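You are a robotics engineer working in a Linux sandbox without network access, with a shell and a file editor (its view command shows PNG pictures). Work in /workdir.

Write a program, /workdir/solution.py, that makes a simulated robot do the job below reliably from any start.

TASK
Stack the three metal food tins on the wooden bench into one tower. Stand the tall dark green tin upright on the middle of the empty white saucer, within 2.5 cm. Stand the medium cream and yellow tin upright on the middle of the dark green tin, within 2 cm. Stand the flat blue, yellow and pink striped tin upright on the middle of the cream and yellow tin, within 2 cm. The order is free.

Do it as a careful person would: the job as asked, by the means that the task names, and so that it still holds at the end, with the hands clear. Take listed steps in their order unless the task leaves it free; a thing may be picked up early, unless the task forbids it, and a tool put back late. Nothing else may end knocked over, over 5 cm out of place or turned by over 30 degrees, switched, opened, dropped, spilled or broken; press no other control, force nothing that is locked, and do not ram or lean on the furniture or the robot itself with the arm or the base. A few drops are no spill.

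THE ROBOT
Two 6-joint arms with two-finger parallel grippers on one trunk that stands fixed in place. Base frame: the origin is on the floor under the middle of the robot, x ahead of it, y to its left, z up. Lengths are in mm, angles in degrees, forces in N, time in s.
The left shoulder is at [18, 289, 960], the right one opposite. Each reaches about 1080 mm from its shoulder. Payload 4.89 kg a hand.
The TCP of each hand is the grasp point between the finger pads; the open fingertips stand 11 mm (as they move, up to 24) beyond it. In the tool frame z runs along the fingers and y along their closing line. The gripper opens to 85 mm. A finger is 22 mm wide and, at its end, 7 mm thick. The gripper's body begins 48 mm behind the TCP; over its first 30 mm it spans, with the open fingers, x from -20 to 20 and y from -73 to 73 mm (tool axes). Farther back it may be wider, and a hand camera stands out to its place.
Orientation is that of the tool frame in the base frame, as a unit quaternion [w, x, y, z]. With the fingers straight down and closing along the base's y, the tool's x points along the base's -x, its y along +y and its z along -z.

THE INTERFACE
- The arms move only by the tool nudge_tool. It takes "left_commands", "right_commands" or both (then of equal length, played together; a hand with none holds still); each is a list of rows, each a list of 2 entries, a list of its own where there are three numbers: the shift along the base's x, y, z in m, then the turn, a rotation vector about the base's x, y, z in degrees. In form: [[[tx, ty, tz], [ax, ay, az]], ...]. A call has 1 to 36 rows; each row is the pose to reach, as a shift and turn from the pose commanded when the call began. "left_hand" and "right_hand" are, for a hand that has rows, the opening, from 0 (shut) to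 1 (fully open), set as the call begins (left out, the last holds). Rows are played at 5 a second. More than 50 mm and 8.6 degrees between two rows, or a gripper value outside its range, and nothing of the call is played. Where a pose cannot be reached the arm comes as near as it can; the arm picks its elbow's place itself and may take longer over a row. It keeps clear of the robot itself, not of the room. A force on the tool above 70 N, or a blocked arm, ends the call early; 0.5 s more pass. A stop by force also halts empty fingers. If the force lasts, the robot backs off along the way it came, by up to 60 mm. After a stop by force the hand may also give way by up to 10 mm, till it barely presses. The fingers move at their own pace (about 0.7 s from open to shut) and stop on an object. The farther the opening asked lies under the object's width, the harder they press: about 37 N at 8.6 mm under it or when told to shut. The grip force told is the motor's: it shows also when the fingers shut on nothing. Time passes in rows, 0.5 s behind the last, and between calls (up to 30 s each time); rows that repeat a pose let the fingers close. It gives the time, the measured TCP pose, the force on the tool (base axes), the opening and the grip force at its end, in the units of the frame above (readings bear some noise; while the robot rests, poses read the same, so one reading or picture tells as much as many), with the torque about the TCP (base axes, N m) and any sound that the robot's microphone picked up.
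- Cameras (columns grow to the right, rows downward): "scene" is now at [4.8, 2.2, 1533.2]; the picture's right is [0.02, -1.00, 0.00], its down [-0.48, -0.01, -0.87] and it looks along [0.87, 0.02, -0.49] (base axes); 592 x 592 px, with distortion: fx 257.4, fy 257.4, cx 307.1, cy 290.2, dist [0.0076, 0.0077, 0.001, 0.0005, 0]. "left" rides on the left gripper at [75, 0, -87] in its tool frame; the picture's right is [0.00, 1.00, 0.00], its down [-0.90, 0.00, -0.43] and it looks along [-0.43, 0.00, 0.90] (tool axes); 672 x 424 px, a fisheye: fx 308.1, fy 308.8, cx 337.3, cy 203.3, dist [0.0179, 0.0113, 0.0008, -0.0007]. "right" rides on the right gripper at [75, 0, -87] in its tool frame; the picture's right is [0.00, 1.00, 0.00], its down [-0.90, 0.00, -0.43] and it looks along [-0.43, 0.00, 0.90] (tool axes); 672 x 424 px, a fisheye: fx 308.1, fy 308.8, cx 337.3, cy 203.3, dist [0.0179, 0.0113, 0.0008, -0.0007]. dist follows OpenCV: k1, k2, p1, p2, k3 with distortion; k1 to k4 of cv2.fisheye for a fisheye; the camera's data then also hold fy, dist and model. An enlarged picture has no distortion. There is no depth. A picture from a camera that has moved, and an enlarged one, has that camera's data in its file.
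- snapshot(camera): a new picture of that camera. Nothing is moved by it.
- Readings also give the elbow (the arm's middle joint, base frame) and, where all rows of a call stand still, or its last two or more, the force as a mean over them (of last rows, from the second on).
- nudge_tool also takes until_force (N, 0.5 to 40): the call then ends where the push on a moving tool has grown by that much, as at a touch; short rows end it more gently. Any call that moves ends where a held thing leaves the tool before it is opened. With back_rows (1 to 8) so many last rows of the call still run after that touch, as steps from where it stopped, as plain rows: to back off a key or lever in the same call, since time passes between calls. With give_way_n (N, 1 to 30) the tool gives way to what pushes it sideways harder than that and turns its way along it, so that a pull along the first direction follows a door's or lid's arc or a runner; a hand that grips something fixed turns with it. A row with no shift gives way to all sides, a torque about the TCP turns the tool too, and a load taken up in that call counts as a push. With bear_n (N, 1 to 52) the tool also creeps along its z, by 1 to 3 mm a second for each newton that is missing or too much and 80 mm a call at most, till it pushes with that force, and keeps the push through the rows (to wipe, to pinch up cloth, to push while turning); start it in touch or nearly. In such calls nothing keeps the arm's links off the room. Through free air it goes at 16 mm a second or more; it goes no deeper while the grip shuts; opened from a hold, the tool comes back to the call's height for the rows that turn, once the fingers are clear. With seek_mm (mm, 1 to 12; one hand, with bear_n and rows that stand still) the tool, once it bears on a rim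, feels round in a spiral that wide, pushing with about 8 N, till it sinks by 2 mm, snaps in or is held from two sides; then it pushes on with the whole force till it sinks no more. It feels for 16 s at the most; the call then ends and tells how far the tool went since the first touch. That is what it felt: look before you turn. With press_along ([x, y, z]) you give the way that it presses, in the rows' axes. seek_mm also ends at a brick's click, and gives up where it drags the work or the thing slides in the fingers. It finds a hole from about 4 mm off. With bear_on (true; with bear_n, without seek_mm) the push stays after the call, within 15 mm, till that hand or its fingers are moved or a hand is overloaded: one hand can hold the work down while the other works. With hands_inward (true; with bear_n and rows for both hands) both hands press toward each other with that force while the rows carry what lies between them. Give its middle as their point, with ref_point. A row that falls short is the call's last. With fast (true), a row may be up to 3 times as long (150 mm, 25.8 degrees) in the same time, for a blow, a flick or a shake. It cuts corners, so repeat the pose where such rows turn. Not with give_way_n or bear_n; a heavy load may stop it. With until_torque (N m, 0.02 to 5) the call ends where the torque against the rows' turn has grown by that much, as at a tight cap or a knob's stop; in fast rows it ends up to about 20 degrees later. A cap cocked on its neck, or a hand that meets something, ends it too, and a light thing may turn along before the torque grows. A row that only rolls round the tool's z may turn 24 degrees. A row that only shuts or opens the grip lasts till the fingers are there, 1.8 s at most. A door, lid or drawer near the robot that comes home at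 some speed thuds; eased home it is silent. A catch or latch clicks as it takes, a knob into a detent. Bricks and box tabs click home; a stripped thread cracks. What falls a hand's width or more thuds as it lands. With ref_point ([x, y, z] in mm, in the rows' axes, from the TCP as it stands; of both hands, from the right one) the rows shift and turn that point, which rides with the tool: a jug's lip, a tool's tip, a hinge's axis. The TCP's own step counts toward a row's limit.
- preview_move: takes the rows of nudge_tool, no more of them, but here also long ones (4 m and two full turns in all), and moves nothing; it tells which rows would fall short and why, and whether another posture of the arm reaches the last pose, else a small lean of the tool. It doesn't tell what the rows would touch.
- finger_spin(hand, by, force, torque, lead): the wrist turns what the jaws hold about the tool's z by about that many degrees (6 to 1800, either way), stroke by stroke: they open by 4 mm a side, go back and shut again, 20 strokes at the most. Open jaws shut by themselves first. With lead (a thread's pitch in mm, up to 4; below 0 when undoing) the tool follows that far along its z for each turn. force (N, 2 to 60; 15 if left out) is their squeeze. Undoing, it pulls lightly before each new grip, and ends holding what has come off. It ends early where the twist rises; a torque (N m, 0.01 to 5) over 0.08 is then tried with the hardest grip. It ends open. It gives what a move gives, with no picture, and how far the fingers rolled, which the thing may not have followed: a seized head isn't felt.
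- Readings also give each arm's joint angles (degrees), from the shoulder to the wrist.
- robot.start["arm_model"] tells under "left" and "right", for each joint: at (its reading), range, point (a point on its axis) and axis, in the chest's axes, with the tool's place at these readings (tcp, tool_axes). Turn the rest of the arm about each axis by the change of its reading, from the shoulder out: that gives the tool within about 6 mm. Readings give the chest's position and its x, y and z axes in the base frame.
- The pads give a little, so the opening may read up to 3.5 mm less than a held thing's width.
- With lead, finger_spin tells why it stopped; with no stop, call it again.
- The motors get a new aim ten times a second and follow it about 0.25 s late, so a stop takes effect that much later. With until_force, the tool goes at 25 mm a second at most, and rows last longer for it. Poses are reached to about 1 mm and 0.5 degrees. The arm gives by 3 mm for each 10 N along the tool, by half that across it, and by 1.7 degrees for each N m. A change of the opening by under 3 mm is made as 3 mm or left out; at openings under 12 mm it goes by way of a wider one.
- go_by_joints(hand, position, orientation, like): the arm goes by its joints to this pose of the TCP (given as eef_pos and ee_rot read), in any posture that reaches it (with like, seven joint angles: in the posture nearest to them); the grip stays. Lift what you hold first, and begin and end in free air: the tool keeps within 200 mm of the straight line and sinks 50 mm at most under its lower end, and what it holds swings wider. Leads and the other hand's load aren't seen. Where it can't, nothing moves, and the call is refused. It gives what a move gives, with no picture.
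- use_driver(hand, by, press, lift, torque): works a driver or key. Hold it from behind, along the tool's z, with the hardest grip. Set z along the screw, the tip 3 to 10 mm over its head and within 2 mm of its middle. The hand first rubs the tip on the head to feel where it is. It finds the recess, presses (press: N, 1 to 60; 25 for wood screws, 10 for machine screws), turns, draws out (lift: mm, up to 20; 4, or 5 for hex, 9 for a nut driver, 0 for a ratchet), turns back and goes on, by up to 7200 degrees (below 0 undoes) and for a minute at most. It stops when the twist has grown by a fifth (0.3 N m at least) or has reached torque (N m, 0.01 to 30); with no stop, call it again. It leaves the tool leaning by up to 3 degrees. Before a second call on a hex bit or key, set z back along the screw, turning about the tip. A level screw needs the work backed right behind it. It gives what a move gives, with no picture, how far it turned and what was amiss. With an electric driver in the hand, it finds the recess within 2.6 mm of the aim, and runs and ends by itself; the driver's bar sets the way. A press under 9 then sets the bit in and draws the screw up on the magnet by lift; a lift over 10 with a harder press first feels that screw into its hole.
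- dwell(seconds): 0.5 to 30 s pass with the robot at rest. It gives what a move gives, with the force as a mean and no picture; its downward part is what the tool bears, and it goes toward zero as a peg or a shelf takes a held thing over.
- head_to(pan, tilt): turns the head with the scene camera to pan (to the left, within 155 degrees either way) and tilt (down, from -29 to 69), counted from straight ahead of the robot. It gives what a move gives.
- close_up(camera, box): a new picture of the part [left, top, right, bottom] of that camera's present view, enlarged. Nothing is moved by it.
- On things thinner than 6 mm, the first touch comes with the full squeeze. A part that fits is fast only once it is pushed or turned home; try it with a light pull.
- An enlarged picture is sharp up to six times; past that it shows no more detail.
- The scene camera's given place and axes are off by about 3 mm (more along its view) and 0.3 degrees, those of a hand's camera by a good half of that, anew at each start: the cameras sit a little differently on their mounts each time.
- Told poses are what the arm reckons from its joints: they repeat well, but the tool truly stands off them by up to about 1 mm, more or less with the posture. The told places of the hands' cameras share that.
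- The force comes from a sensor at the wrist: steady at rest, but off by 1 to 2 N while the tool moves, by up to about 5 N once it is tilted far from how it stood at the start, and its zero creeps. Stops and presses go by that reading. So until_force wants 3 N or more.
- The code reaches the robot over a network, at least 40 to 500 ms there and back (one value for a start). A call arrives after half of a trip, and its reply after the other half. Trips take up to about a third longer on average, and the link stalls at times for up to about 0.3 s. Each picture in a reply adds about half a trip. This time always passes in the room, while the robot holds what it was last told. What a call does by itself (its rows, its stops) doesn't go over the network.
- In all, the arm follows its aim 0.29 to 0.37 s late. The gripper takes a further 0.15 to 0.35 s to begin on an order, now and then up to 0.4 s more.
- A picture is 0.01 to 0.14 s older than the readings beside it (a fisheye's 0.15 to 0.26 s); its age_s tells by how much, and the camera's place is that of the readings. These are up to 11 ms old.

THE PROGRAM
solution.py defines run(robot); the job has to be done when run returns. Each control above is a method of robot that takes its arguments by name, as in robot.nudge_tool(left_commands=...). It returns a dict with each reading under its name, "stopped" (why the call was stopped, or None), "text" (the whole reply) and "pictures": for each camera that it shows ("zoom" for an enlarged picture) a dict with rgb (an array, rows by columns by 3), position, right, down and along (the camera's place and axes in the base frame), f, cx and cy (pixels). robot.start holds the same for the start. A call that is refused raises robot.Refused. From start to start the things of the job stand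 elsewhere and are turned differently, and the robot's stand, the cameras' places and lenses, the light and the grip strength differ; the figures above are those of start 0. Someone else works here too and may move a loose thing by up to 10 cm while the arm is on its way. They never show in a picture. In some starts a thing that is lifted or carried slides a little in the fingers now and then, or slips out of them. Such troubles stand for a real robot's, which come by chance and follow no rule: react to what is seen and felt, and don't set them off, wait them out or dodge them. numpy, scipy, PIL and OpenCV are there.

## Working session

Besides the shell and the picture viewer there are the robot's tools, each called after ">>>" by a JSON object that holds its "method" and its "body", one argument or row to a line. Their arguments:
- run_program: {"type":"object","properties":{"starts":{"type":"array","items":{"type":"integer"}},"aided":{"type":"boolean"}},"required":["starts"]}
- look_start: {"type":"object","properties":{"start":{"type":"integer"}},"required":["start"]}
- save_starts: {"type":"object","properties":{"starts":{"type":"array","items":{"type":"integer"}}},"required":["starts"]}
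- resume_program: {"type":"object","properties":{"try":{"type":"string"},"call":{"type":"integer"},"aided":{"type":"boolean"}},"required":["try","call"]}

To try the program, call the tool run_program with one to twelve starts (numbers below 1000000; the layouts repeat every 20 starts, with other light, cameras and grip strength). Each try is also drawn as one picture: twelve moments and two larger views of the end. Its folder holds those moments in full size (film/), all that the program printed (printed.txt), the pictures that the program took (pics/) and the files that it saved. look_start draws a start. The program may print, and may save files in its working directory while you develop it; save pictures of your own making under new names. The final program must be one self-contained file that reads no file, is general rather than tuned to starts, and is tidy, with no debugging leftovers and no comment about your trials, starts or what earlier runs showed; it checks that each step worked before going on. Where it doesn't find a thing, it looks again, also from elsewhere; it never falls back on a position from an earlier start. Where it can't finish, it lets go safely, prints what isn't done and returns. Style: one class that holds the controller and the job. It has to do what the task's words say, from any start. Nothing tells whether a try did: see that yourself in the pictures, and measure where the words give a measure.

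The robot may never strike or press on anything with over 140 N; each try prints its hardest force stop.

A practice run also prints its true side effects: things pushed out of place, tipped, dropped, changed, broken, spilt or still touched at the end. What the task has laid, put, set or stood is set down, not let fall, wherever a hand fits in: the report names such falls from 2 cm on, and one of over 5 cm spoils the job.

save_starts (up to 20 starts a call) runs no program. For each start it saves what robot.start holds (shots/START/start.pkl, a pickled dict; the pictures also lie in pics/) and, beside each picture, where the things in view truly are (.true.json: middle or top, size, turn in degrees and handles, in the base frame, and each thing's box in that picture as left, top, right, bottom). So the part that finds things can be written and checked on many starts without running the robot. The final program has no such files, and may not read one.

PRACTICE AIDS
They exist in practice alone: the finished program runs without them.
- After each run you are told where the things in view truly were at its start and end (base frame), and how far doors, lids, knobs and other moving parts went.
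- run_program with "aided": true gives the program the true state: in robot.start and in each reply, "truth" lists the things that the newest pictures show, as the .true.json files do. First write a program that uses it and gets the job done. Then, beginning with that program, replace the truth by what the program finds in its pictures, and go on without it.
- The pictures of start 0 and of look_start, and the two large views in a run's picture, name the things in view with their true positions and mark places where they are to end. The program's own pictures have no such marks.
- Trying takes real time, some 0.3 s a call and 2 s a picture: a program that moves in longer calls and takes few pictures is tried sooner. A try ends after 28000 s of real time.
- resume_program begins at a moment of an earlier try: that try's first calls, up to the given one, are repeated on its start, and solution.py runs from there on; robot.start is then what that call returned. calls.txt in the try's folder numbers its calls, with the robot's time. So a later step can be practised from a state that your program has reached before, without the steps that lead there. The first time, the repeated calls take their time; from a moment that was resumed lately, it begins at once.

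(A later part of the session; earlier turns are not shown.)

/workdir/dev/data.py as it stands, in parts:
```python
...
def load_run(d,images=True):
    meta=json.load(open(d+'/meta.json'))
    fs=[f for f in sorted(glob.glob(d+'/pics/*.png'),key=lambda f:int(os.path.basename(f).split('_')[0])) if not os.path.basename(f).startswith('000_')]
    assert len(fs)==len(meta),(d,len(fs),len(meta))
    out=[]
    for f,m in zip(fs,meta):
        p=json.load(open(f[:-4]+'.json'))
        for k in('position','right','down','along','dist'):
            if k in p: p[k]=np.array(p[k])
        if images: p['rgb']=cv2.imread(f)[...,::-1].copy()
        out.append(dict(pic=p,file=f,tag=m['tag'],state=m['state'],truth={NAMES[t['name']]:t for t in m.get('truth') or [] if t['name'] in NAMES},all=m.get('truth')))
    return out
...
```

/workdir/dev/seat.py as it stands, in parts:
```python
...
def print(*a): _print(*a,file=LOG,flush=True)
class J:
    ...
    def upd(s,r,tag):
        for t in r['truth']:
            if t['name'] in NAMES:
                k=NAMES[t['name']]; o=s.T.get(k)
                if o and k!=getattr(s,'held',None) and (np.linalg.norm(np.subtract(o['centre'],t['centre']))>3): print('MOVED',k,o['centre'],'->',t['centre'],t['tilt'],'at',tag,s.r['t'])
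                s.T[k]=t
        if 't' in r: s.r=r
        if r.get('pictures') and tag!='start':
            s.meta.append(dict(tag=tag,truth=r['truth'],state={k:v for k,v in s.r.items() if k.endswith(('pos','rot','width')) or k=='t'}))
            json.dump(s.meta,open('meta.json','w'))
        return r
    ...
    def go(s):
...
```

View /tmp/a.jpg

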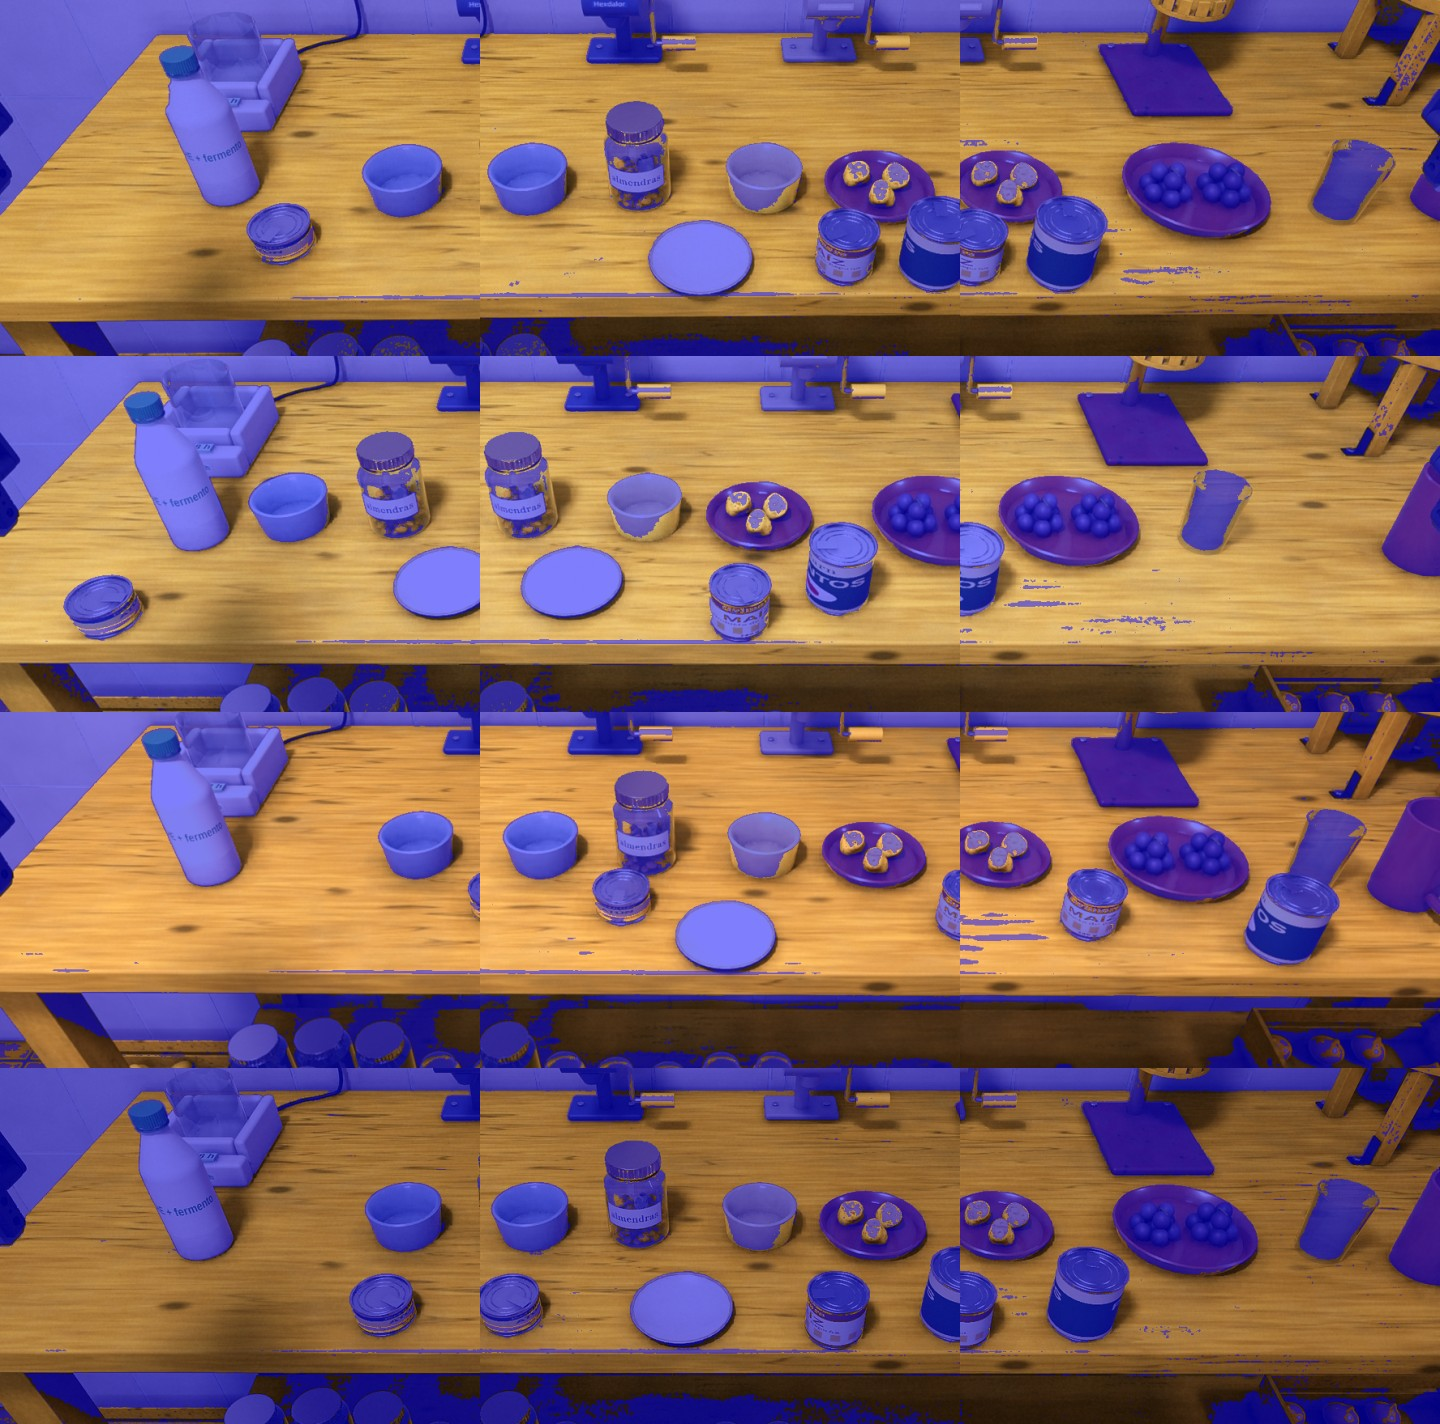

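```bash
cd /workdir; grep -h "held thing" runs/00[35]*/log.txt | head -3; grep -h " set " runs/005_start1[2-5]/log.txt | cut -c1-260 | head -8; cat > solution.py <<'E'
"""Stack the three food tins on the saucer: green, then cream, then the flat one.

The head camera finds the things by fitting models of them to its pictures, and
checks the tower after every step. The camera of the working hand aims each grasp
and each set-down. Lengths are in mm in the base frame, and the place of a thing is
the middle of its foot.
"""
from itertools import product

import cv2
import numpy as np
from numpy.linalg import norm
from scipy.spatial.transform import Rotation

UP = np.array([0.0, 0.0, 1.0])

# The bench and the things of the job.
BENCH = 880.0
RADIUS = {"saucer": 60.0, "green": 37.5, "cream": 34.0, "flat": 35.5}
HEIGHT = {"saucer": 16.0, "green": 80.0, "cream": 60.0, "flat": 36.0}
TITLE = {"saucer": "saucer", "green": "green tin", "cream": "cream tin", "flat": "striped tin"}
SUPPORT = {"green": "saucer", "cream": "green", "flat": "cream"}
LEVEL = {"green": BENCH + 5, "cream": BENCH + 85, "flat": BENCH + 145}  # feet in the tower
OFF_CENTRE = {"green": 15.0, "cream": 12.0, "flat": 12.0}  # the most that is accepted
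GRIP_HEIGHT = {"green": 58.0, "cream": 38.0, "flat": 23.0}  # of the TCP over the foot

# The colours of the labels, by height over the foot.
CREAM, GREEN, BROWN = (190, 172, 120), (44, 60, 30), (108, 59, 20)
YELLOW, PINK, BLUE = (158, 121, 35), (142, 97, 59), (51, 44, 38)
LABEL = {
    "green": {7: CREAM, 13: GREEN, 16: GREEN, 41: GREEN, 58: GREEN, 64: CREAM, 73: CREAM},
    "cream": {11: CREAM, 28: CREAM, 43: CREAM, 48: BROWN, 54: BROWN},
    "flat": {12: PINK, 18: YELLOW, 22: YELLOW, 29: BLUE},
}

# The robot. The outline of an open hand is in tool axes: fingers, knuckles, body, camera.
SIDE = {"left": 1, "right": -1}
HAND_OUTLINE = np.array(
    [(x * dx, y * dy, z)
     for x, y, z in ((11, 52, 17), (13, 65, -25), (20, 73, -45), (40, 40, -78))
     for dx in (-1, 0, 1) for dy in (-1, 1)]
    + [(x, y, -65) for x in (55, 100) for y in (-25, 0, 25)], float)
TOUCH = 7.0  # N
BESIDE = 110.0  # how far beside its support a carried tin waits while the hand looks
ROUNDS = 20


def ring(radius, z, angles):
    """Points round the z axis, at the given angles or at so many even ones."""
    if np.isscalar(angles):
        angles = np.linspace(0, 2 * np.pi, angles, endpoint=False)
    parts = np.broadcast_arrays(radius * np.cos(angles), radius * np.sin(angles), z)
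    return np.stack(parts, -1).astype(np.float32)


def grid(centre, span, step):
    """Level points within span (one value, or one each for x and y) of the centre."""
    x, y = np.broadcast_to(span, 2)
    return np.mgrid[-x:x + 0.01:step, -y:y + 0.01:step, 0:1].reshape(3, -1).T + centre


def at_height(point, z):
    return np.array([point[0], point[1], z], float)


def apart(a, b):
    """The distance as seen from above."""
    return norm(np.subtract(a, b)[..., :2], axis=-1)


def orientation(yaw, lean):
    """Fingers down, the wrist leaning back to the camera's side, then turned about the vertical."""
    return Rotation.from_euler("yz", [180 - lean, yaw], degrees=True)


def from_arm_base(hand, point):
    return np.subtract(point, [60, 420 * SIDE[hand], 960])


def spare_reach(hand, point, rotation):
    """How far the arm is from full stretch with its TCP in this pose."""
    along = rotation.apply(UP)
    wrist = from_arm_base(hand, point) - 242 * along
    outward = norm(wrist[:2])
    lean = np.arctan2(along[:2] @ wrist[:2] / outward, -along[2])
    in_plane = np.sqrt(max(outward ** 2 - 133 ** 2, 0))
    return 817 - np.hypot(in_plane - 100 * np.cos(lean), wrist[2] - 100 * np.sin(lean))


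def project(view, points):
    """The pixels of base-frame points."""
    axes = np.float32([view["right"], view["down"], view["along"]])
    x, y, z = np.moveaxis((points - np.float32(view["position"])) @ axes.T, -1, 0)
    if view.get("model") == "fisheye":
        off_axis = np.hypot(x, y) + 1e-6
        angle = np.arctan2(off_axis, z)
        scale = angle * np.polyval([*view["dist"][::-1], 1], angle ** 2) / off_axis
    else:
        scale = 1 / np.maximum(z, 1)
    u = view["cx"] + view["f"] * x * scale
    v = view["cy"] + view.get("fy", view["f"]) * y * scale
    return np.stack([u, v], -1).astype(np.float32)


def tones(rgb):
    """Brightness, redness and yellowness, scaled so that 1 is a plain difference."""
    r, g, b = np.moveaxis(np.log(np.asarray(rgb, np.float32) + 10), -1, 0)
    return np.stack([g / 0.6, (r - g) / 0.16, (g - b) / 0.26], -1)


def make_view(picture):
    """The picture with its tones, exposed by the bench's wood; a fourth layer marks what is seen."""
    rgb = cv2.GaussianBlur(picture["rgb"].astype(np.float32), (0, 0), 0.8)
    pixels = rgb[::4, ::4].reshape(-1, 3)
    r, g, b = pixels.T
    warm = (r > g) & (g > 1.2 * b) & (g > 0.6 * r)
    pixels = pixels[warm] if warm.any() else pixels
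    wood = np.median(pixels[pixels[:, 1] >= np.percentile(pixels[:, 1], 40)], axis=0)
    gain = 130 / max(float(wood[1]), 1)
    layers = np.dstack([tones(rgb * gain), np.ones(rgb.shape[:2], np.float32)])
    return dict(picture, layers=layers, wood=tones(wood * gain))


def without(view, things):
    """The view with the pixels of these things marked as unseen."""
    layers = view["layers"].copy()
    for name, foot in things.items():
        points = np.concatenate([ring(RADIUS[name] + 1, z, 32) for z in (0, HEIGHT[name])])
        hull = cv2.convexHull(np.round(project(view, points + foot)).astype(np.int32))
        cv2.fillConvexPoly(layers, hull, (0, 0, 0, 0))
    return dict(view, layers=layers)


def sample(view, points):
    """The tones at a table of points, and which of them are seen."""
    values = cv2.remap(view["layers"], project(view, points), None, cv2.INTER_LINEAR)
    return values[..., :3], values[..., 3] > 0.99


def clutter(views, points):
    """For each row of points on the bench, the share that shows something other than wood."""
    seen, bare = False, False
    for view in views:
        tone, here = sample(view, points)
        bright, red, yellow = np.moveaxis(tone - view["wood"], -1, 0)
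        shade = np.maximum(-bright, 0)
        wood = ((-2.2 < bright) & (bright < 0.6) & (-0.45 < red) & (red < 0.6 + 0.5 * shade)
                & (np.abs(yellow) < 0.45 + 0.15 * shade))
        seen, bare = seen | here, bare | (here & wood)
    return (seen & ~bare).mean(axis=1)


def contrast(a, b):
    square = ((a - b) ** 2).sum(-1)
    return square / (square + 0.6)


def top_cues(view, name, feet, gap):
    """A pale disc with a sharp rim. Each cue is a weight, its matches and which are seen."""
    radius, height = RADIUS[name], HEIGHT[name]
    brightness, trim = (8.7, 3.5) if name == "saucer" else (8.0, 0.0)

    def paleness(tone):
        excess = np.maximum((tone - [brightness, 0.3, 0.55]) * [-1, 1, 1], 0)
        return np.exp(-0.5 * (excess ** 2).sum(-1))

    disc = np.concatenate([ring(0.35 * radius, height, 6), ring(0.75 * radius, height, 12)])
    top, top_seen = sample(view, feet + disc)
    inner, inner_seen = sample(view, feet + ring(radius - trim - gap, height, 36))
    outer, outer_seen = sample(view, feet + ring(radius + gap, height, 36))
    step = np.clip(1.5 * (paleness(inner) - paleness(outer)), 0, 1)
    return [(1, paleness(top), top_seen),
            (1, step, inner_seen & outer_seen),
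            (1, contrast(inner, outer), inner_seen & outer_seen)]


def wall_cues(view, name, feet, gap):
    """A tin's label and outline. They count for less the steeper the camera looks down."""
    radius = RADIUS[name] - 1
    dx, dy, dz = np.moveaxis(np.float32(view["position"]) - feet, -1, 0)
    distance = np.maximum(np.hypot(dx, dy), radius)
    facing, half = np.arctan2(dy, dx), np.arccos(radius / distance)
    weight = np.clip(np.mean((distance - radius) / dz), 0.1, 1)
    fan = facing + half * np.linspace(-0.7, 0.7, 7)

    heights, colours = zip(*LABEL[name].items())
    bands = ring(radius - 0.5, np.repeat(heights, 7), np.tile(fan, len(heights)))
    label, label_seen = sample(view, feet + bands)
    misfit = ((label - np.repeat(tones(colours), 7, axis=0)) ** 2).sum(-1)

    angles = np.hstack([facing + half * np.repeat([-1, 1], 5), fan])
    heights = np.r_[np.tile(np.linspace(0.1, 0.9, 5) * HEIGHT[name], 2), np.zeros(7)]
    inner, inner_seen = sample(view, feet + ring(radius - gap, heights, angles))
    outer, outer_seen = sample(view, feet + ring(radius + gap, heights, angles))
    return [(2 * weight, np.exp(-0.5 * misfit), label_seen),
            (weight, contrast(inner, outer), inner_seen & outer_seen)]


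def likeness(view, name, feet, gap, covered):
    """For each place, how well the view shows the thing standing there, from 0 to 1."""
    feet = np.float32(feet)[:, None]
    cues = [] if covered else top_cues(view, name, feet, gap)
    cues += wall_cues(view, name, feet, gap) if name in LABEL else []
    logs = [np.log(((match * seen).mean(1) + 0.02) / (seen.mean(1) + 0.1))
            for _, match, seen in cues]
    return np.exp(np.average(logs, axis=0, weights=[cue[0] for cue in cues]))


def best_fit(view, name, centre, span, covered=False):
    """The score and the place of the thing's best fit near the centre, at the centre's height."""
    feet = grid(centre, span, 5)
    scores = likeness(view, name, feet, 3.5, covered)
    fits = []
    for _ in range(3):
        foot = feet[scores.argmax()]
        scores[apart(feet, foot) < 20] = 0
        for reach, step, gap in ((6, 1.5, 2.0), (1.5, 0.5, 1.5)):
            near = grid(foot, reach, step)
            fine = likeness(view, name, near, gap, covered)
            foot = near[fine.argmax()]
        fits.append((fine.max(), foot))
    return max(fits, key=lambda fit: fit[0])


def find_things(views):
    """The places of the tins and the saucer, as far as the views show them."""
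    def search(name, levels, views):
        fits = [(*best_fit(view, name, at_height(view["aim"], z), (220, 310)), view)
                for view in views for z in levels]
        return max(fits, key=lambda fit: fit[0])

    def search_near(name, centre, covered):
        return max((best_fit(view, name, centre, 25, covered) for view in views),
                   key=lambda fit: fit[0])

    things = {}
    fits = {tin: search(tin, [BENCH] if tin == "green" else [BENCH, LEVEL[tin]], views)
            for tin in SUPPORT}
    for tin, (score, foot, view) in sorted(fits.items(), key=lambda item: -item[1][0]):
        lid = foot + HEIGHT[tin] * UP + ring(0.5 * RADIUS[tin], 0, 12)[None]
        unclaimed = sample(without(view, things), lid)[1].mean() > 0.4
        if score > 0.5 and unclaimed:
            things[tin] = foot
    for upper in ("flat", "cream"):
        lower = SUPPORT[upper]
        if upper in things and things[upper][2] > BENCH:
            things.pop(lower, None)
            score, foot = search_near(lower, at_height(things[upper], LEVEL[lower]), True)
            if score > 0.4:
                things[lower] = foot
    score, foot, _ = search("saucer", [BENCH], [without(view, things) for view in views])
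    if score > 0.65:
        things["saucer"] = foot
        if "green" in things and things["green"][2] == BENCH and apart(things["green"], foot) < 35:
            things["green"] = search_near("green", at_height(things["green"], LEVEL["green"]), False)[1]
    return things


class TinStacker:
    """Looks, moves one tin, and looks again, until the tower stands.

    A step that goes wrong raises RuntimeError; the hand then lets go safely, and the
    next round starts from what is seen.
    """

    def __init__(self, robot):
        self.robot = robot
        self.state = robot.start
        self.head = None  # the head camera's data
        self.things = {}  # the places last seen
        self.views = []  # the views that showed them
        self.held = None  # hand, tin and the place it was taken from
        self.blocked_yaws = []  # of grasps that met something next to the tin
        self.rim_touches = 0  # grasps that met the tin's own rim

    def run(self):
        self.state = self.robot.head_to(pan=0, tilt=42)
        self.head = self.robot.snapshot(camera="scene")["pictures"]["scene"]
        misses = 0
        for rounds_left in range(ROUNDS, -1, -1):
            try:
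                self.clear_hands()
                self.survey()
                undone = [tin for tin in SUPPORT if not self.is_stacked(tin)]
                if not undone or not rounds_left:
                    break
                if {undone[0], SUPPORT[undone[0]]} <= self.things.keys():
                    self.work_on(undone)
                elif (misses := misses + 1) == 3:
                    break
            except (RuntimeError, self.robot.Refused) as trouble:
                print(f"Trying again: {trouble}.")
        self.report()

    def report(self):
        for tin, support in SUPPORT.items():
            if self.is_stacked(tin):
                offset = apart(self.things[tin], self.things[support])
                print(f"The {TITLE[tin]} stands on the {TITLE[support]}, {offset:.0f} mm off its middle.")
            else:
                lost = "".join(f" The {TITLE[name]} was not found."
                               for name in (tin, support) if name not in self.things)
                print(f"Not done: the {TITLE[tin]} on the middle of the {TITLE[support]}.{lost}")

    # Seeing

    def zoom(self, aim, half_width):
        """The head camera's enlarged view round a point."""
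        u, v = project(self.head, aim)
        half = self.head["f"] * half_width / ((aim - self.head["position"]) @ self.head["along"])
        rows, columns = self.head["rgb"].shape[:2]
        box = np.clip([u - half, v - half, u + half, v + half], 0, [columns, rows] * 2)
        reply = self.robot.close_up(camera="scene", box=[int(edge) for edge in box])
        return dict(make_view(reply["pictures"]["zoom"]), aim=aim)

    def hand_view(self, hand):
        picture = self.robot.snapshot(camera=hand)["pictures"][hand]
        return dict(make_view(picture), aim=self.pose(hand)[0] + [80, 0, 0])

    def survey(self):
        """Find all things with the head camera; if one is missing, with the hands' cameras too."""
        views = [self.zoom(np.array([720, y, BENCH + 50]), 310) for y in (-470, 0, 470)]
        things = find_things(views)
        if len(things) < len(RADIUS):
            for hand, side in SIDE.items():
                for y in (550, 330, 110):
                    self.move(hand, [640, y * side, BENCH + 280])
                    views.append(self.hand_view(hand))
                self.park(hand)
            things = {**find_things(views), **things}
        self.things = things
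        self.views = [without(view, things) for view in views]

    def carried(self):
        """The held tin and its place, if there is one."""
        if not self.held:
            return {}
        hand, tin, _ = self.held
        return {tin: self.pose(hand)[0] - GRIP_HEIGHT[tin] * UP}

    def look(self, hand, name, expected, tolerance):
        """The thing's place by the hand's camera, or None if it isn't where it is expected."""
        view = without(self.hand_view(hand), self.carried())
        score, foot = best_fit(view, name, expected, tolerance + 15)
        return foot if score > 0.38 and apart(foot, expected) < tolerance else None

    def glance(self, name):
        """The thing's place by the head camera, near where it was last seen, or None."""
        view = without(self.zoom(self.things[name] + 30 * UP, 220), self.carried())
        score, foot = best_fit(view, name, self.things[name], 120)
        return foot if score > 0.53 else None

    def is_stacked(self, tin):
        foot, under = self.things.get(tin), self.things.get(SUPPORT[tin])
        return (foot is not None and under is not None and foot[2] == LEVEL[tin]
                and apart(foot, under) <= OFF_CENTRE[tin])

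    # Planning

    def clear_height(self, but=None):
        """A height that passes over the tins and over the crockery on the bench."""
        tops = [foot[2] + HEIGHT[name] for name, foot in self.things.items() if name != but]
        return max([BENCH + 80, *tops]) + 38

    def crowding(self, tin, rotation):
        """How near the open hand comes to other things when it takes the tin this way."""
        foot = self.things[tin]
        points = foot + GRIP_HEIGHT[tin] * UP + rotation.apply(HAND_OUTLINE)
        cost = 0
        for name, other in self.things.items():
            low = points[points[:, 2] < other[2] + HEIGHT[name] + 8]
            if name != tin and len(low):
                cost += max(0, 20 + RADIUS[name] - apart(low, other).min())
        # The head camera sees the tin, so unknown things can only stand beside or behind it.
        ground = points[points[:, 0] > foot[0] - 25] * [1, 1, 0] + BENCH * UP
        return cost + 15 * clutter(self.views, (ground[:, None] + ring(8, 0, 6)).reshape(1, -1, 3))[0]

    def plan(self, tin, goal):
        """The hand, lean, taking yaw and setting yaw for a move to the goal, or None."""
        foot = self.things[tin]
        high = max(self.clear_height(tin) + GRIP_HEIGHT[tin], goal[2] + HEIGHT[tin] + 45)
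        options = []
        for hand, lean in product(SIDE, (0, 15, 30)):
            x, y, _ = from_arm_base(hand, goal)
            set_yaw = 0.7 * np.degrees(np.arctan2(y, x)) if lean else 0.0
            at_goal = min(
                spare_reach(hand, at_height(goal, high), orientation(set_yaw, lean)),
                spare_reach(hand, at_height(self.beside(hand, foot, goal), high), orientation(0, lean)))
            for yaw in range(-90, 91, 15):
                rotation = orientation(yaw, lean)
                spare = min(at_goal, spare_reach(hand, at_height(foot, high), rotation))
                if spare > 22:
                    blocked = sum(abs(yaw - other) < 40 for other in self.blocked_yaws)
                    cost = (self.crowding(tin, rotation) + 10 * blocked
                            + abs(yaw) / 25 + lean ** 2 / 75 - spare / 200)
                    options.append((cost, hand, lean, yaw, set_yaw))
        return min(options)[1:] if options else None

    @staticmethod
    def beside(hand, source, goal):
        """The point next to the goal, on the side that the tin comes from."""
        side = np.sign(source[1] - goal[1]) if abs(source[1] - goal[1]) > BESIDE else SIDE[hand]
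        return goal + [0, side * BESIDE, 0]

    def free_spots(self, tin, near):
        """Bare places on the bench with room for the tin and the hand, the nearest first."""
        front = min(foot[0] for foot in self.things.values())
        spots = grid([front + 50, 0, BENCH], (50, 600), 25)
        area = np.concatenate([ring(radius, 0, 16) for radius in (15, 40, 65)])
        area = area[area[:, 0] > -30]
        spots = spots[clutter(self.views, spots[:, None] + area) < 0.05]
        for name, foot in self.things.items():
            if name != tin:
                spots = spots[apart(spots, foot) > RADIUS[name] + 100]
        return spots[np.argsort(apart(spots, near))]

    # Moving

    def pose(self, hand):
        w, x, y, z = self.state[f"{hand}_ee_rot"]
        return np.array(self.state[f"{hand}_eef_pos"], float), Rotation.from_quat([x, y, z, w])

    def grips(self, hand, tin):
        return abs(self.state[f"{hand}_width"] - (2 * RADIUS[tin] - 3)) < 5

    def play(self, hand, rows, **options):
        """Play rows and make sure that a held tin is still held. Returns why they were stopped."""
        self.state = self.robot.nudge_tool(**{f"{hand}_commands": rows}, **options)
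        stopped = self.state["stopped"]
        if self.held and ("held thing" in (stopped or "") or not self.grips(*self.held[:2])):
            tin, self.held = self.held[1], None
            raise RuntimeError(f"the {TITLE[tin]} slipped out of the fingers")
        return stopped

    def line(self, hand, target, rotation, step):
        """The rows of a straight move."""
        position, facing = self.pose(hand)
        shift = target - position
        turn = np.zeros(3) if rotation is None else (rotation * facing.inv()).as_rotvec(degrees=True)
        count = int(np.clip(np.ceil(max(norm(shift) / step, norm(turn) / 7)), 1, 35))
        return [[(shift * part / 1000).tolist(), (turn * part).tolist()]
                for part in [*np.arange(1, count + 1) / count, 1.0]]

    def move(self, hand, target, rotation=None):
        """A straight move through free air."""
        stopped = self.play(hand, self.line(hand, target, rotation, 22 if self.held else 40))
        if stopped or norm(self.pose(hand)[0] - target) > 8:
            raise RuntimeError(f"the {hand} hand did not get to its place ({stopped or 'too far'})")

    def feel(self, hand, target):
        """A slow straight move that ends at a touch. Returns whether there was one."""
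        return bool(self.play(hand, self.line(hand, target, None, 4), until_force=TOUCH))

    def set_fingers(self, hand, opening):
        self.play(hand, [[[0, 0, 0], [0, 0, 0]]] * 4, **{f"{hand}_hand": opening})

    def rise(self, hand, z):
        position = self.pose(hand)[0]
        if position[2] < z - 2:
            self.play(hand, self.line(hand, at_height(position, z), None, 20))

    def park(self, hand):
        place = np.array([380, 520 * SIDE[hand], BENCH + 320])
        if norm(self.pose(hand)[0] - place) > 10:
            self.rise(hand, self.clear_height() + 10)
            self.move(hand, place, orientation(0, 0))

    def clear_hands(self):
        """Put down what is still held, and take both hands out of the head camera's view."""
        if self.held:
            self.put_back()
        for hand in SIDE:
            if self.state[f"{hand}_width"] < 82:
                self.set_fingers(hand, 1)
            self.park(hand)

    # The job

    def work_on(self, undone):
        """Stack the lowest tin that is wrong, or first make that possible by way of the bench."""
        tin = undone[0]
        above = [other for other, foot in self.things.items()
                 if other in LEVEL and LEVEL[tin] < LEVEL[other] == foot[2]]
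        near = self.things[SUPPORT[tin]]
        plan = None if above else self.plan(tin, at_height(near, LEVEL[tin]))
        if plan:
            self.stack(tin, *plan)
            return
        tin = max(above, key=LEVEL.get, default=tin)
        for spot in self.free_spots(tin, near):
            if plan := self.plan(tin, spot):
                hand, lean, take_yaw, set_yaw = plan
                self.take(hand, tin, take_yaw, lean)
                self.carry(hand, tin, spot, orientation(set_yaw, lean))
                self.set_down(hand, tin, spot)
                return
        raise RuntimeError(f"the {TITLE[tin]} is out of reach")

    def stack(self, tin, hand, lean, take_yaw, set_yaw):
        """Take the tin, sight its support from beside it, and set the tin on it."""
        support, source = SUPPORT[tin], self.things[tin]
        self.take(hand, tin, take_yaw, lean)
        earlier = None
        for _ in range(4):
            expected = self.things[support]
            self.carry(hand, tin, self.beside(hand, source, expected), orientation(0, lean))
            seen = self.look(hand, support, expected, 30)
            if seen is not None:
                self.carry(hand, tin, seen, orientation(set_yaw, lean))
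            now = self.glance(support)
            if now is not None:
                self.things[support] = now
            if seen is not None and (apart(now, expected) < 6 if now is not None
                                     else earlier is not None and apart(seen, earlier) < 4):
                self.set_down(hand, tin, at_height(seen, LEVEL[tin]))
                return
            earlier = seen
        raise RuntimeError(f"the {TITLE[support]} was not seen where it should be")

    def take(self, hand, tin, yaw, lean):
        """Centre the hand over the tin until its camera confirms it, then grip and lift."""
        foot, rotation = self.things[tin], orientation(yaw, lean)
        lid = foot[2] + HEIGHT[tin]
        self.move(hand, at_height(foot, max(lid + 90, self.clear_height() + 10)), rotation)
        for looks in range(6):
            seen = self.look(hand, tin, foot, 12 if looks else 30)
            if seen is None:
                raise RuntimeError(f"the {TITLE[tin]} is no longer where it was")
            error, foot = apart(seen, foot), seen
            if looks >= 2 and error < 1.5:
                break
            if self.feel(hand, at_height(foot, lid + 30)):
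                self.blocked_yaws.append(yaw)
                raise RuntimeError(f"the hand met something near the {TITLE[tin]}")
        else:
            raise RuntimeError(f"the {TITLE[tin]} does not stand still")

        aside = rotation.apply([0, (0, 4, -4)[self.rim_touches % 3], 0])
        if self.feel(hand, foot + aside + GRIP_HEIGHT[tin] * UP):
            if abs(self.pose(hand)[0][2] - 12 - lid) < 8:
                self.rim_touches += 1
            else:
                self.blocked_yaws.append(yaw)
            raise RuntimeError(f"the fingers met something on their way round the {TITLE[tin]}")
        self.set_fingers(hand, 0)
        if not self.grips(hand, tin) or self.look(hand, tin, foot, 12) is None:
            raise RuntimeError(f"the {TITLE[tin]} is not well between the fingers")
        self.held = hand, tin, foot
        self.blocked_yaws, self.rim_touches = [], 0
        self.move(hand, at_height(foot + aside, self.clear_height(tin) + GRIP_HEIGHT[tin]))

    def carry(self, hand, tin, goal, rotation):
        """Bring the held tin over the goal, first drawing it forward from among the crockery."""
        target = at_height(goal, self.clear_height(tin) + GRIP_HEIGHT[tin])
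        position = self.pose(hand)[0]
        if position[0] > target[0] + 40:
            self.move(hand, np.array([target[0], position[1], target[2]]))
        self.move(hand, target, rotation)

    def set_down(self, hand, tin, foot):
        """Lower the tin until it is borne at the right height, and only then let go."""
        target = foot + GRIP_HEIGHT[tin] * UP
        touched = self.feel(hand, target - 9 * UP)
        # A tin that has slid in the fingers arrives early, by the depth of the grip at most.
        if not touched or self.pose(hand)[0][2] - target[2] > HEIGHT[tin] - GRIP_HEIGHT[tin] + 8:
            raise RuntimeError(f"the {TITLE[tin]} did not come to rest at the right height")
        if foot[2] == LEVEL[tin] and SUPPORT[tin] == "saucer":
            # The saucer's well is a close fit: small turns under a light push settle the tin in it.
            turns = [[[0, 0, 0], [0, 0, 8 * float(np.sin(i * np.pi / 3))]] for i in range(1, 25)]
            self.play(hand, turns, bear_n=7, give_way_n=1, press_along=[0, 0, -1])
        self.held = None
        self.things[tin] = foot
        self.set_fingers(hand, 1)

    def put_back(self):
        """Stand the held tin on the bench: where it came from, or else on a free spot."""
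        hand, tin, source = self.held
        spots = [source] if source[2] == BENCH else []
        spots += [spot for spot in self.free_spots(tin, source) if apart(spot, source) > 80][:12:4]
        for spot in spots:
            try:
                self.rise(hand, self.clear_height(tin) + GRIP_HEIGHT[tin])
                self.carry(hand, tin, spot, None)
                self.set_down(hand, tin, spot)
            except RuntimeError as trouble:
                print(f"Putting back: {trouble}.")
            if not self.held:
                return
        self.feel(hand, at_height(self.pose(hand)[0], BENCH + GRIP_HEIGHT[tin] - 9))
        self.held = None


def run(robot):
    TinStacker(robot).run()
E
cat > dev/ev3.py <<'E'
import sys; sys.path.insert(0,'..')
from data import *; import solution as S; import glob,time
from multiprocessing import Pool
cv2.setNumThreads(1)
runs=sorted(glob.glob('../runs/003_*')+glob.glob('../runs/005_*'))
def one(d):
    L=load_run(d); out=[]
    idx=[i for i,x in enumerate(L) if x['tag']=='survey']
    for j in range(0,len(idx),3):
        X=[L[i] for i in idx[j:j+3]]; T={}
        for x in X: T.update(x['truth'])
        t=time.time()
        F=S.find_things([dict(S.make_view(x['pic']),aim=np.array([720,y,900])) for x,y in zip(X,(430,0,-430))])
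        out.append(d[-12:]+' %.1fs '%(time.time()-t)+' '.join(f"{k}:{(F[k]-T[k]['centre']+[0,0,S.HEIGHT[k]/2]).round().astype(int).tolist() if k in F and k in T else ('FALSE' if k in F else 'MISS' if k in T else '-')}" for k in S.RADIUS))
    return out
if __name__=='__main__':
    for o in Pool(2).map(one,runs): print('\n'.join(o))
E
cd dev; time python3 ev3.py
```

```text
 104.3 lift           left err 79.1 at [729.8, 228.0, 1001.9] w 18.1 g 0.1 f [0.2, -0.4, 0.0] ([-9.0, 1.0, -104.0], 0) stopped in row 6 (left hand): the held thing left the tool; the commanded pose is now the measured one 
 124.5 lift           left err 44.0 at [720.8, 228.9, 1037.0] w 0.0 g 18.7 f [0.8, -0.5, -0.3] ([1.0, 1.0, -139.0], 0) stopped in row 7 (left hand): the held thing left the tool; the commanded pose is now the measured one 
 102.1 lift           left err 93.6 at [636.9, 398.2, 987.4] w 21.8 g 1.5 f [-0.1, -0.3, -0.4] ([0.0, 1.0, -89.0], 0) stopped in row 5 (left hand): the held thing left the tool; the commanded pose is now the measured one 
  45.2 set            right err 10.0 at [694.9, 107.5, 946.0] w 73.7 g 38.3 f [-0.4, 0.9, -1.4] ([1.0, -0.0, -18.0], 0) stopped in row 9 (right hand): the force on the tool changed by as much as was asked; the commanded pose now lies on the row's line, as far 
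 101.7 set            left err 6.7 at [694.6, 110.0, 1002.7] w 65.5 g 38.7 f [0.5, -0.2, -1.5] ([0.0, 0.0, -8.0], 0) stopped in row 10 (left hand): the force on the tool changed by as much as was asked; the commanded pose now lies on the row's line, as far alo
 133.7 set            left err 6.8 at [694.8, 109.9, 1047.8] w 67.7 g 38.4 f [0.5, 0.1, 1.3] ([0.0, 0.0, -5.0], 0) stopped in row 10 (left hand): the force on the tool changed by as much as was asked; the commanded pose now lies on the row's line, as far along
  36.8 set            right err 9.4 at [684.9, -1.0, 945.4] w 74.0 g 38.7 f [-0.7, -0.4, -1.9] ([0.0, 0.0, -17.0], 0) stopped in row 10 (right hand): the force on the tool changed by as much as was asked; the commanded pose now lies on the row's line, as far a
  86.4 set            right err 6.5 at [690.2, -2.6, 1002.5] w 65.6 g 37.6 f [-0.5, 0.0, -1.1] ([-0.0, 1.0, -8.0], 0) stopped in row 10 (right hand): the force on the tool changed by as much as was asked; the commanded pose now lies on the row's line, as far a
 122.7 set            left err 6.6 at [689.9, -2.2, 1047.6] w 67.6 g 39.1 f [-0.3, -0.7, 0.6] ([0.0, 0.0, -5.0], 0) stopped in row 10 (left hand): the force on the tool changed by as much as was asked; the commanded pose now lies on the row's line, as far alon
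  33.6 set            right err 11.4 at [637.2, -54.0, 947.4] w 73.1 g 26.7 f [-0.7, -0.6, -1.2] ([-0.0, 0.0, -19.0], 0) stopped in row 8 (right hand): the force on the tool changed by as much as was asked; the commanded pose now lies on the row's line, as far
  79.7 set            right err 7.0 at [638.6, -60.0, 1003.0] w 65.6 g 27.7 f [-0.8, -0.7, -1.7] ([-1.0, 0.0, -8.0], 0) stopped in row 10 (right hand): the force on the tool changed by as much as was asked; the commanded pose now lies on the row's line, as far
s/003_start1 2.3s saucer:[-16, 4, 0] green:[-12, 8, 0] cream:[-12, 6, 0] flat:[-16, 0, 0]
/003_start10 2.3s saucer:[-5, 0, 0] green:[0, 1, 0] cream:[-2, 1, 0] flat:[-3, 0, 0]
/003_start10 2.2s saucer:[-8, 0, 0] green:[2, 2, -2] cream:[-1, 2, 0] flat:[-3, 0, 0]
/003_start10 2.2s saucer:[-8, 0, 0] green:[0, 2, -2] cream:[0, 0, -2] flat:[-3, 0, 0]
s/003_start2 2.3s saucer:[-6, -1, 0] green:[-2, 0, 0] cream:[-3, -1, 0] flat:[-4, -2, 0]
s/003_start3 2.5s saucer:[0, 0, 0] green:[2, 1, 0] cream:[2, 1, 0] flat:[4, 2, 0]
s/003_start3 2.3s saucer:[-1, 0, 0] green:[6, 2, -2] cream:[2, 2, 0] flat:[4, 2, 0]
s/003_start4 2.2s saucer:[-4, -4, 0] green:[-2, -4, 0] cream:[-1, -4, 0] flat:[0, -4, 0]
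s/003_start5 2.3s saucer:[-1, -4, 0] green:[1, -2, 0] cream:[1, -2, 0] flat:[3, -4, 0]
s/003_start5 2.2s saucer:[-1, -4, 0] green:[0, -2, 0] cream:[1, -2, 0] flat:[3, -4, 0]
s/003_start6 2.3s saucer:[4, -8, 0] green:[6, -8, 0] cream:[6, -8, 0] flat:[7, -7, 0]
s/003_start6 2.3s saucer:[4, -8, 0] green:[6, -8, 0] cream:[6, -8, 0] flat:[8, -7, 0]
s/003_start6 2.4s saucer:[2, -8, 0] green:[8, -6, -3] cream:[10, -8, -2] flat:[8, -6, 0]
s/003_start7 2.4s saucer:[-7, -5, 0] green:[-6, -6, 0] cream:[-6, -5, 0] flat:[-3, -4, 0]
s/003_start8 2.4s saucer:[-6, -8, 0] green:[-2, -8, 0] cream:[-3, -7, 0] flat:[-4, -9, 0]
s/003_start9 2.2s saucer:[-4, 0, 0] green:[-6, 4, 0] cream:[-4, 1, 0] flat:[2, 0, 0]
/005_start11 2.2s saucer:[-6, 9, 0] green:[-6, 13, 0] cream:[-4, 10, 0] flat:[0, 9, 0]
/005_start11 2.3s saucer:[-9, 8, 0] green:[1, 9, -2] cream:[2, 8, -3] flat:[0, 10, 0]
/005_start11 2.5s saucer:[-9, 8, 0] green:[0, 8, -2] cream:[1, 9, -3] flat:[0, 10, 0]
/005_start12 2.4s saucer:[-2, 1, 0] green:[-4, 3, 0] cream:[-2, 2, 0] flat:[4, 2, 0]
/005_start13 2.4s saucer:[-10, -4, 0] green:[-10, -2, 0] cream:[-8, -3, 0] flat:[-6, -4, 0]
/005_start14 2.4s saucer:[2, -2, 0] green:[4, -4, 0] cream:[4, -3, 0] flat:[6, 0, 0]
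/005_start14 2.5s saucer:[-2, -3, 0] green:[4, -2, 0] cream:[4, -2, 0] flat:[6, 0, 0]
/005_start15 2.4s saucer:[-7, -2, 0] green:[-4, -2, 0] cream:[-4, -2, 0] flat:[-4, -2, 0]
/005_start16 2.4s saucer:[-4, 2, 0] green:[-2, 4, 0] cream:[-2, 4, 0] flat:[0, 2, 0]
/005_start17 2.4s saucer:[-6, -5, 0] green:[-7, 2, 0] cream:[-6, -2, 0] flat:[-2, -6, 0]
/005_start17 2.4s saucer:[-10, -4, 0] green:[-4, -4, 0] cream:[-5, 0, 0] flat:[-2, -6, 0]
/005_start18 2.4s saucer:[-8, -2, 0] green:[-6, 3, 0] cream:[-6, 1, 0] flat:[-4, -3, 0]
/005_start19 2.4s saucer:[-4, -4, 0] green:[-3, -2, 0] cream:[-2, -2, 0] flat:[0, -4, 0]
/005_start19 2.4s saucer:[-4, -4, 0] green:[-4, -1, 0] cream:[-2, -2, 0] flat:[0, -4, 0]
/005_start20 2.4s saucer:[-8, 3, 0] green:[-5, 6, 0] cream:[-6, 4, 0] flat:[-4, 2, 0]
/005_start20 2.3s saucer:[-12, 3, 0] green:[-6, 4, 0] cream:[-8, 3, 0] flat:[-4, 1, 0]
/005_start23 2.3s saucer:[-4, 4, 0] green:[0, 3, 0] cream:[0, 4, 0] flat:[0, 6, 0]
/005_start23 2.3s saucer:[-4, 4, 0] green:[1, 3, 0] cream:[0, 4, 0] flat:[0, 6, 0]
/005_start23 2.4s saucer:[-6, 2, 0] green:[0, 4, 0] cream:[0, 5, 0] flat:[0, 6, 0]
/005_start26 2.4s saucer:[0, -6, 0] green:[3, -8, 0] cream:[2, -7, 0] flat:[3, -6, 0]
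real	0m54.644s
user	1m28.715s
sys	0m4.745s
```

```bash
cd /workdir; sed -i 's/HEIGHT = {"saucer": 16.0/HEIGHT = {"saucer": 14.0/' solution.py; cp solution.py dev/v1_solution.py
```

```text
(no output)
```

>>> {"method": "run_program", "body": {
  "starts": [100,103,105]
}}

```text
start 100: the program ran to its end; ended at 123 s after 71 calls; force stops 0; side effects: none; picture: runs/009_start100/film.png
truly, at the start (base frame, mm): tin of red peppers middle [675.0, -260.0, 920.0], turned -161.0 degrees; saucer middle [739.0, 19.0, 888.0], turned 106.0 degrees; tin of sweetcorn middle [722.0, -115.0, 910.0], turned -104.0 degrees; tin of tuna middle [735.0, 285.0, 898.0], turned -63.0 degrees; lid of the almonds jar middle [880.0, 150.0, 994.0], turned -90.0 degrees; bottle of cultured milk cap middle [820.0, 520.0, 1073.0], turned -90.0 degrees; jar of almonds middle [880.0, 150.0, 939.0], turned -90.0 degrees; almond dish middle [880.0, 290.0, 903.0], turned 180.0 degrees; bottle of cultured milk middle [820.0, 520.0, 979.0], turned -90.0 degrees
truly, at the end (base frame, mm): tin of red peppers middle [740.0, 17.0, 925.0], turned -161.0 degrees; saucer middle [740.0, 17.0, 888.0], turned 97.0 degrees; tin of sweetcorn middle [741.0, 14.0, 995.0], turned -103.0 degrees; tin of tuna middle [740.0, 14.0, 1043.0], turned -62.0 degrees
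truly, parts that move: bread grater crank turns from 0 (shut) to 360 (open) degrees: 0 at the start, 0 to 0 on the way, 0 at the end; grape press ram slides from 0 (shut) to 62 (open) mm: -0 at the start, -0 to -0 on the way, -0 at the end; almond mill crank turns from 0 (shut) to 360 (open) degrees: 0 at the start, 0 to 0 on the way, 0 at the end; yoghurt maker start button slides from 0 (shut) to 3 (open) mm: -0 at the start, -0 to -0 on the way, -0 at the end
The green tin stands on the saucer, 3 mm off its middle.
The cream tin stands on the green tin, 4 mm off its middle.
The striped tin stands on the cream tin, 1 mm off its middle.

start 103: the program ran to its end; ended at 128 s after 73 calls; force stops 0; side effects: none; picture: runs/009_start103/film.png
truly, at the start (base frame, mm): tin of red peppers middle [632.0, -261.0, 920.0], turned -48.0 degrees; saucer middle [670.0, 160.0, 888.0], turned 180.0 degrees; tin of sweetcorn middle [654.0, 41.0, 910.0], turned 52.0 degrees; tin of tuna middle [631.0, 377.0, 898.0], turned -92.0 degrees; lid of the almonds jar middle [800.0, 240.0, 994.0], turned -90.0 degrees; bottle of cultured milk cap middle [770.0, 520.0, 1073.0], turned -90.0 degrees; jar of almonds middle [800.0, 240.0, 939.0], turned -90.0 degrees; almond dish middle [800.0, 380.0, 903.0], turned 180.0 degrees; bottle of cultured milk middle [770.0, 520.0, 979.0], turned -90.0 degrees; crumb dish middle [800.0, 80.0, 903.0], turned 180.0 degrees
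truly, at the end (base frame, mm): tin of red peppers middle [668.0, 158.0, 925.0], turned -15.0 degrees; saucer middle [668.0, 158.0, 888.0], turned 172.0 degrees; tin of sweetcorn middle [664.0, 162.0, 995.0], turned 9.0 degrees; tin of tuna middle [666.0, 161.0, 1043.0], turned -96.0 degrees; bottle of cultured milk cap middle [770.0, 520.0, 1073.0], turned -90.0 degrees
truly, parts that move: bread grater crank turns from 0 (shut) to 360 (open) degrees: 0 at the start, 0 to 0 on the way, 0 at the end; grape press ram slides from 0 (shut) to 62 (open) mm: -0 at the start, -0 to -0 on the way, -0 at the end; almond mill crank turns from 0 (shut) to 360 (open) degrees: 0 at the start, 0 to 0 on the way, 0 at the end; yoghurt maker start button slides from 0 (shut) to 3 (open) mm: -0 at the start, -0 to -0 on the way, -0 at the end
The green tin stands on the saucer, 5 mm off its middle.
The cream tin stands on the green tin, 6 mm off its middle.
The striped tin stands on the cream tin, 3 mm off its middle.

start 105: the program ran to its end; ended at 154 s after 86 calls; force stops 0; side effects: none; picture: runs/009_start105/film.png
truly, at the start (base frame, mm): tin of red peppers middle [660.0, -136.0, 920.0], turned 180.0 degrees; saucer middle [670.0, 184.0, 888.0], turned -180.0 degrees; tin of sweetcorn middle [614.0, -18.0, 910.0], turned -68.0 degrees; tin of tuna middle [618.0, 568.0, 898.0], turned 0.0 degrees; lid of the almonds jar middle [800.0, 264.0, 994.0], turned -90.0 degrees; bottle of cultured milk cap middle [770.0, 520.0, 1073.0], turned -90.0 degrees; jar of almonds middle [800.0, 264.0, 939.0], turned -90.0 degrees; dry crust middle [771.0, -46.0, 898.0], turned -180.0 degrees; bottle of cultured milk middle [770.0, 520.0, 979.0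], turned -90.0 degrees; almond dish middle [800.0, 404.0, 903.0], turned -180.0 degrees
truly, at the end (base frame, mm): tin of red peppers middle [670.0, 182.0, 925.0], turned -178.0 degrees; saucer middle [670.0, 182.0, 888.0], turned 171.0 degrees; tin of sweetcorn middle [671.0, 180.0, 995.0], turned -66.0 degrees; tin of tuna middle [671.0, 179.0, 1043.0], turned 0.0 degrees; bottle of cultured milk cap middle [770.0, 520.0, 1073.0], turned -90.0 degrees
truly, parts that move: almond mill crank turns from 0 (shut) to 360 (open) degrees: 0 at the start, 0 to 0 on the way, 0 at the end; yoghurt maker start button slides from 0 (shut) to 3 (open) mm: -0 at the start, -0 to -0 on the way, -0 at the end
Trying again: the green tin slipped out of the fingers.
The green tin stands on the saucer, 4 mm off its middle.
The cream tin stands on the green tin, 4 mm off its middle.
The striped tin stands on the cream tin, 1 mm off its middle.
```

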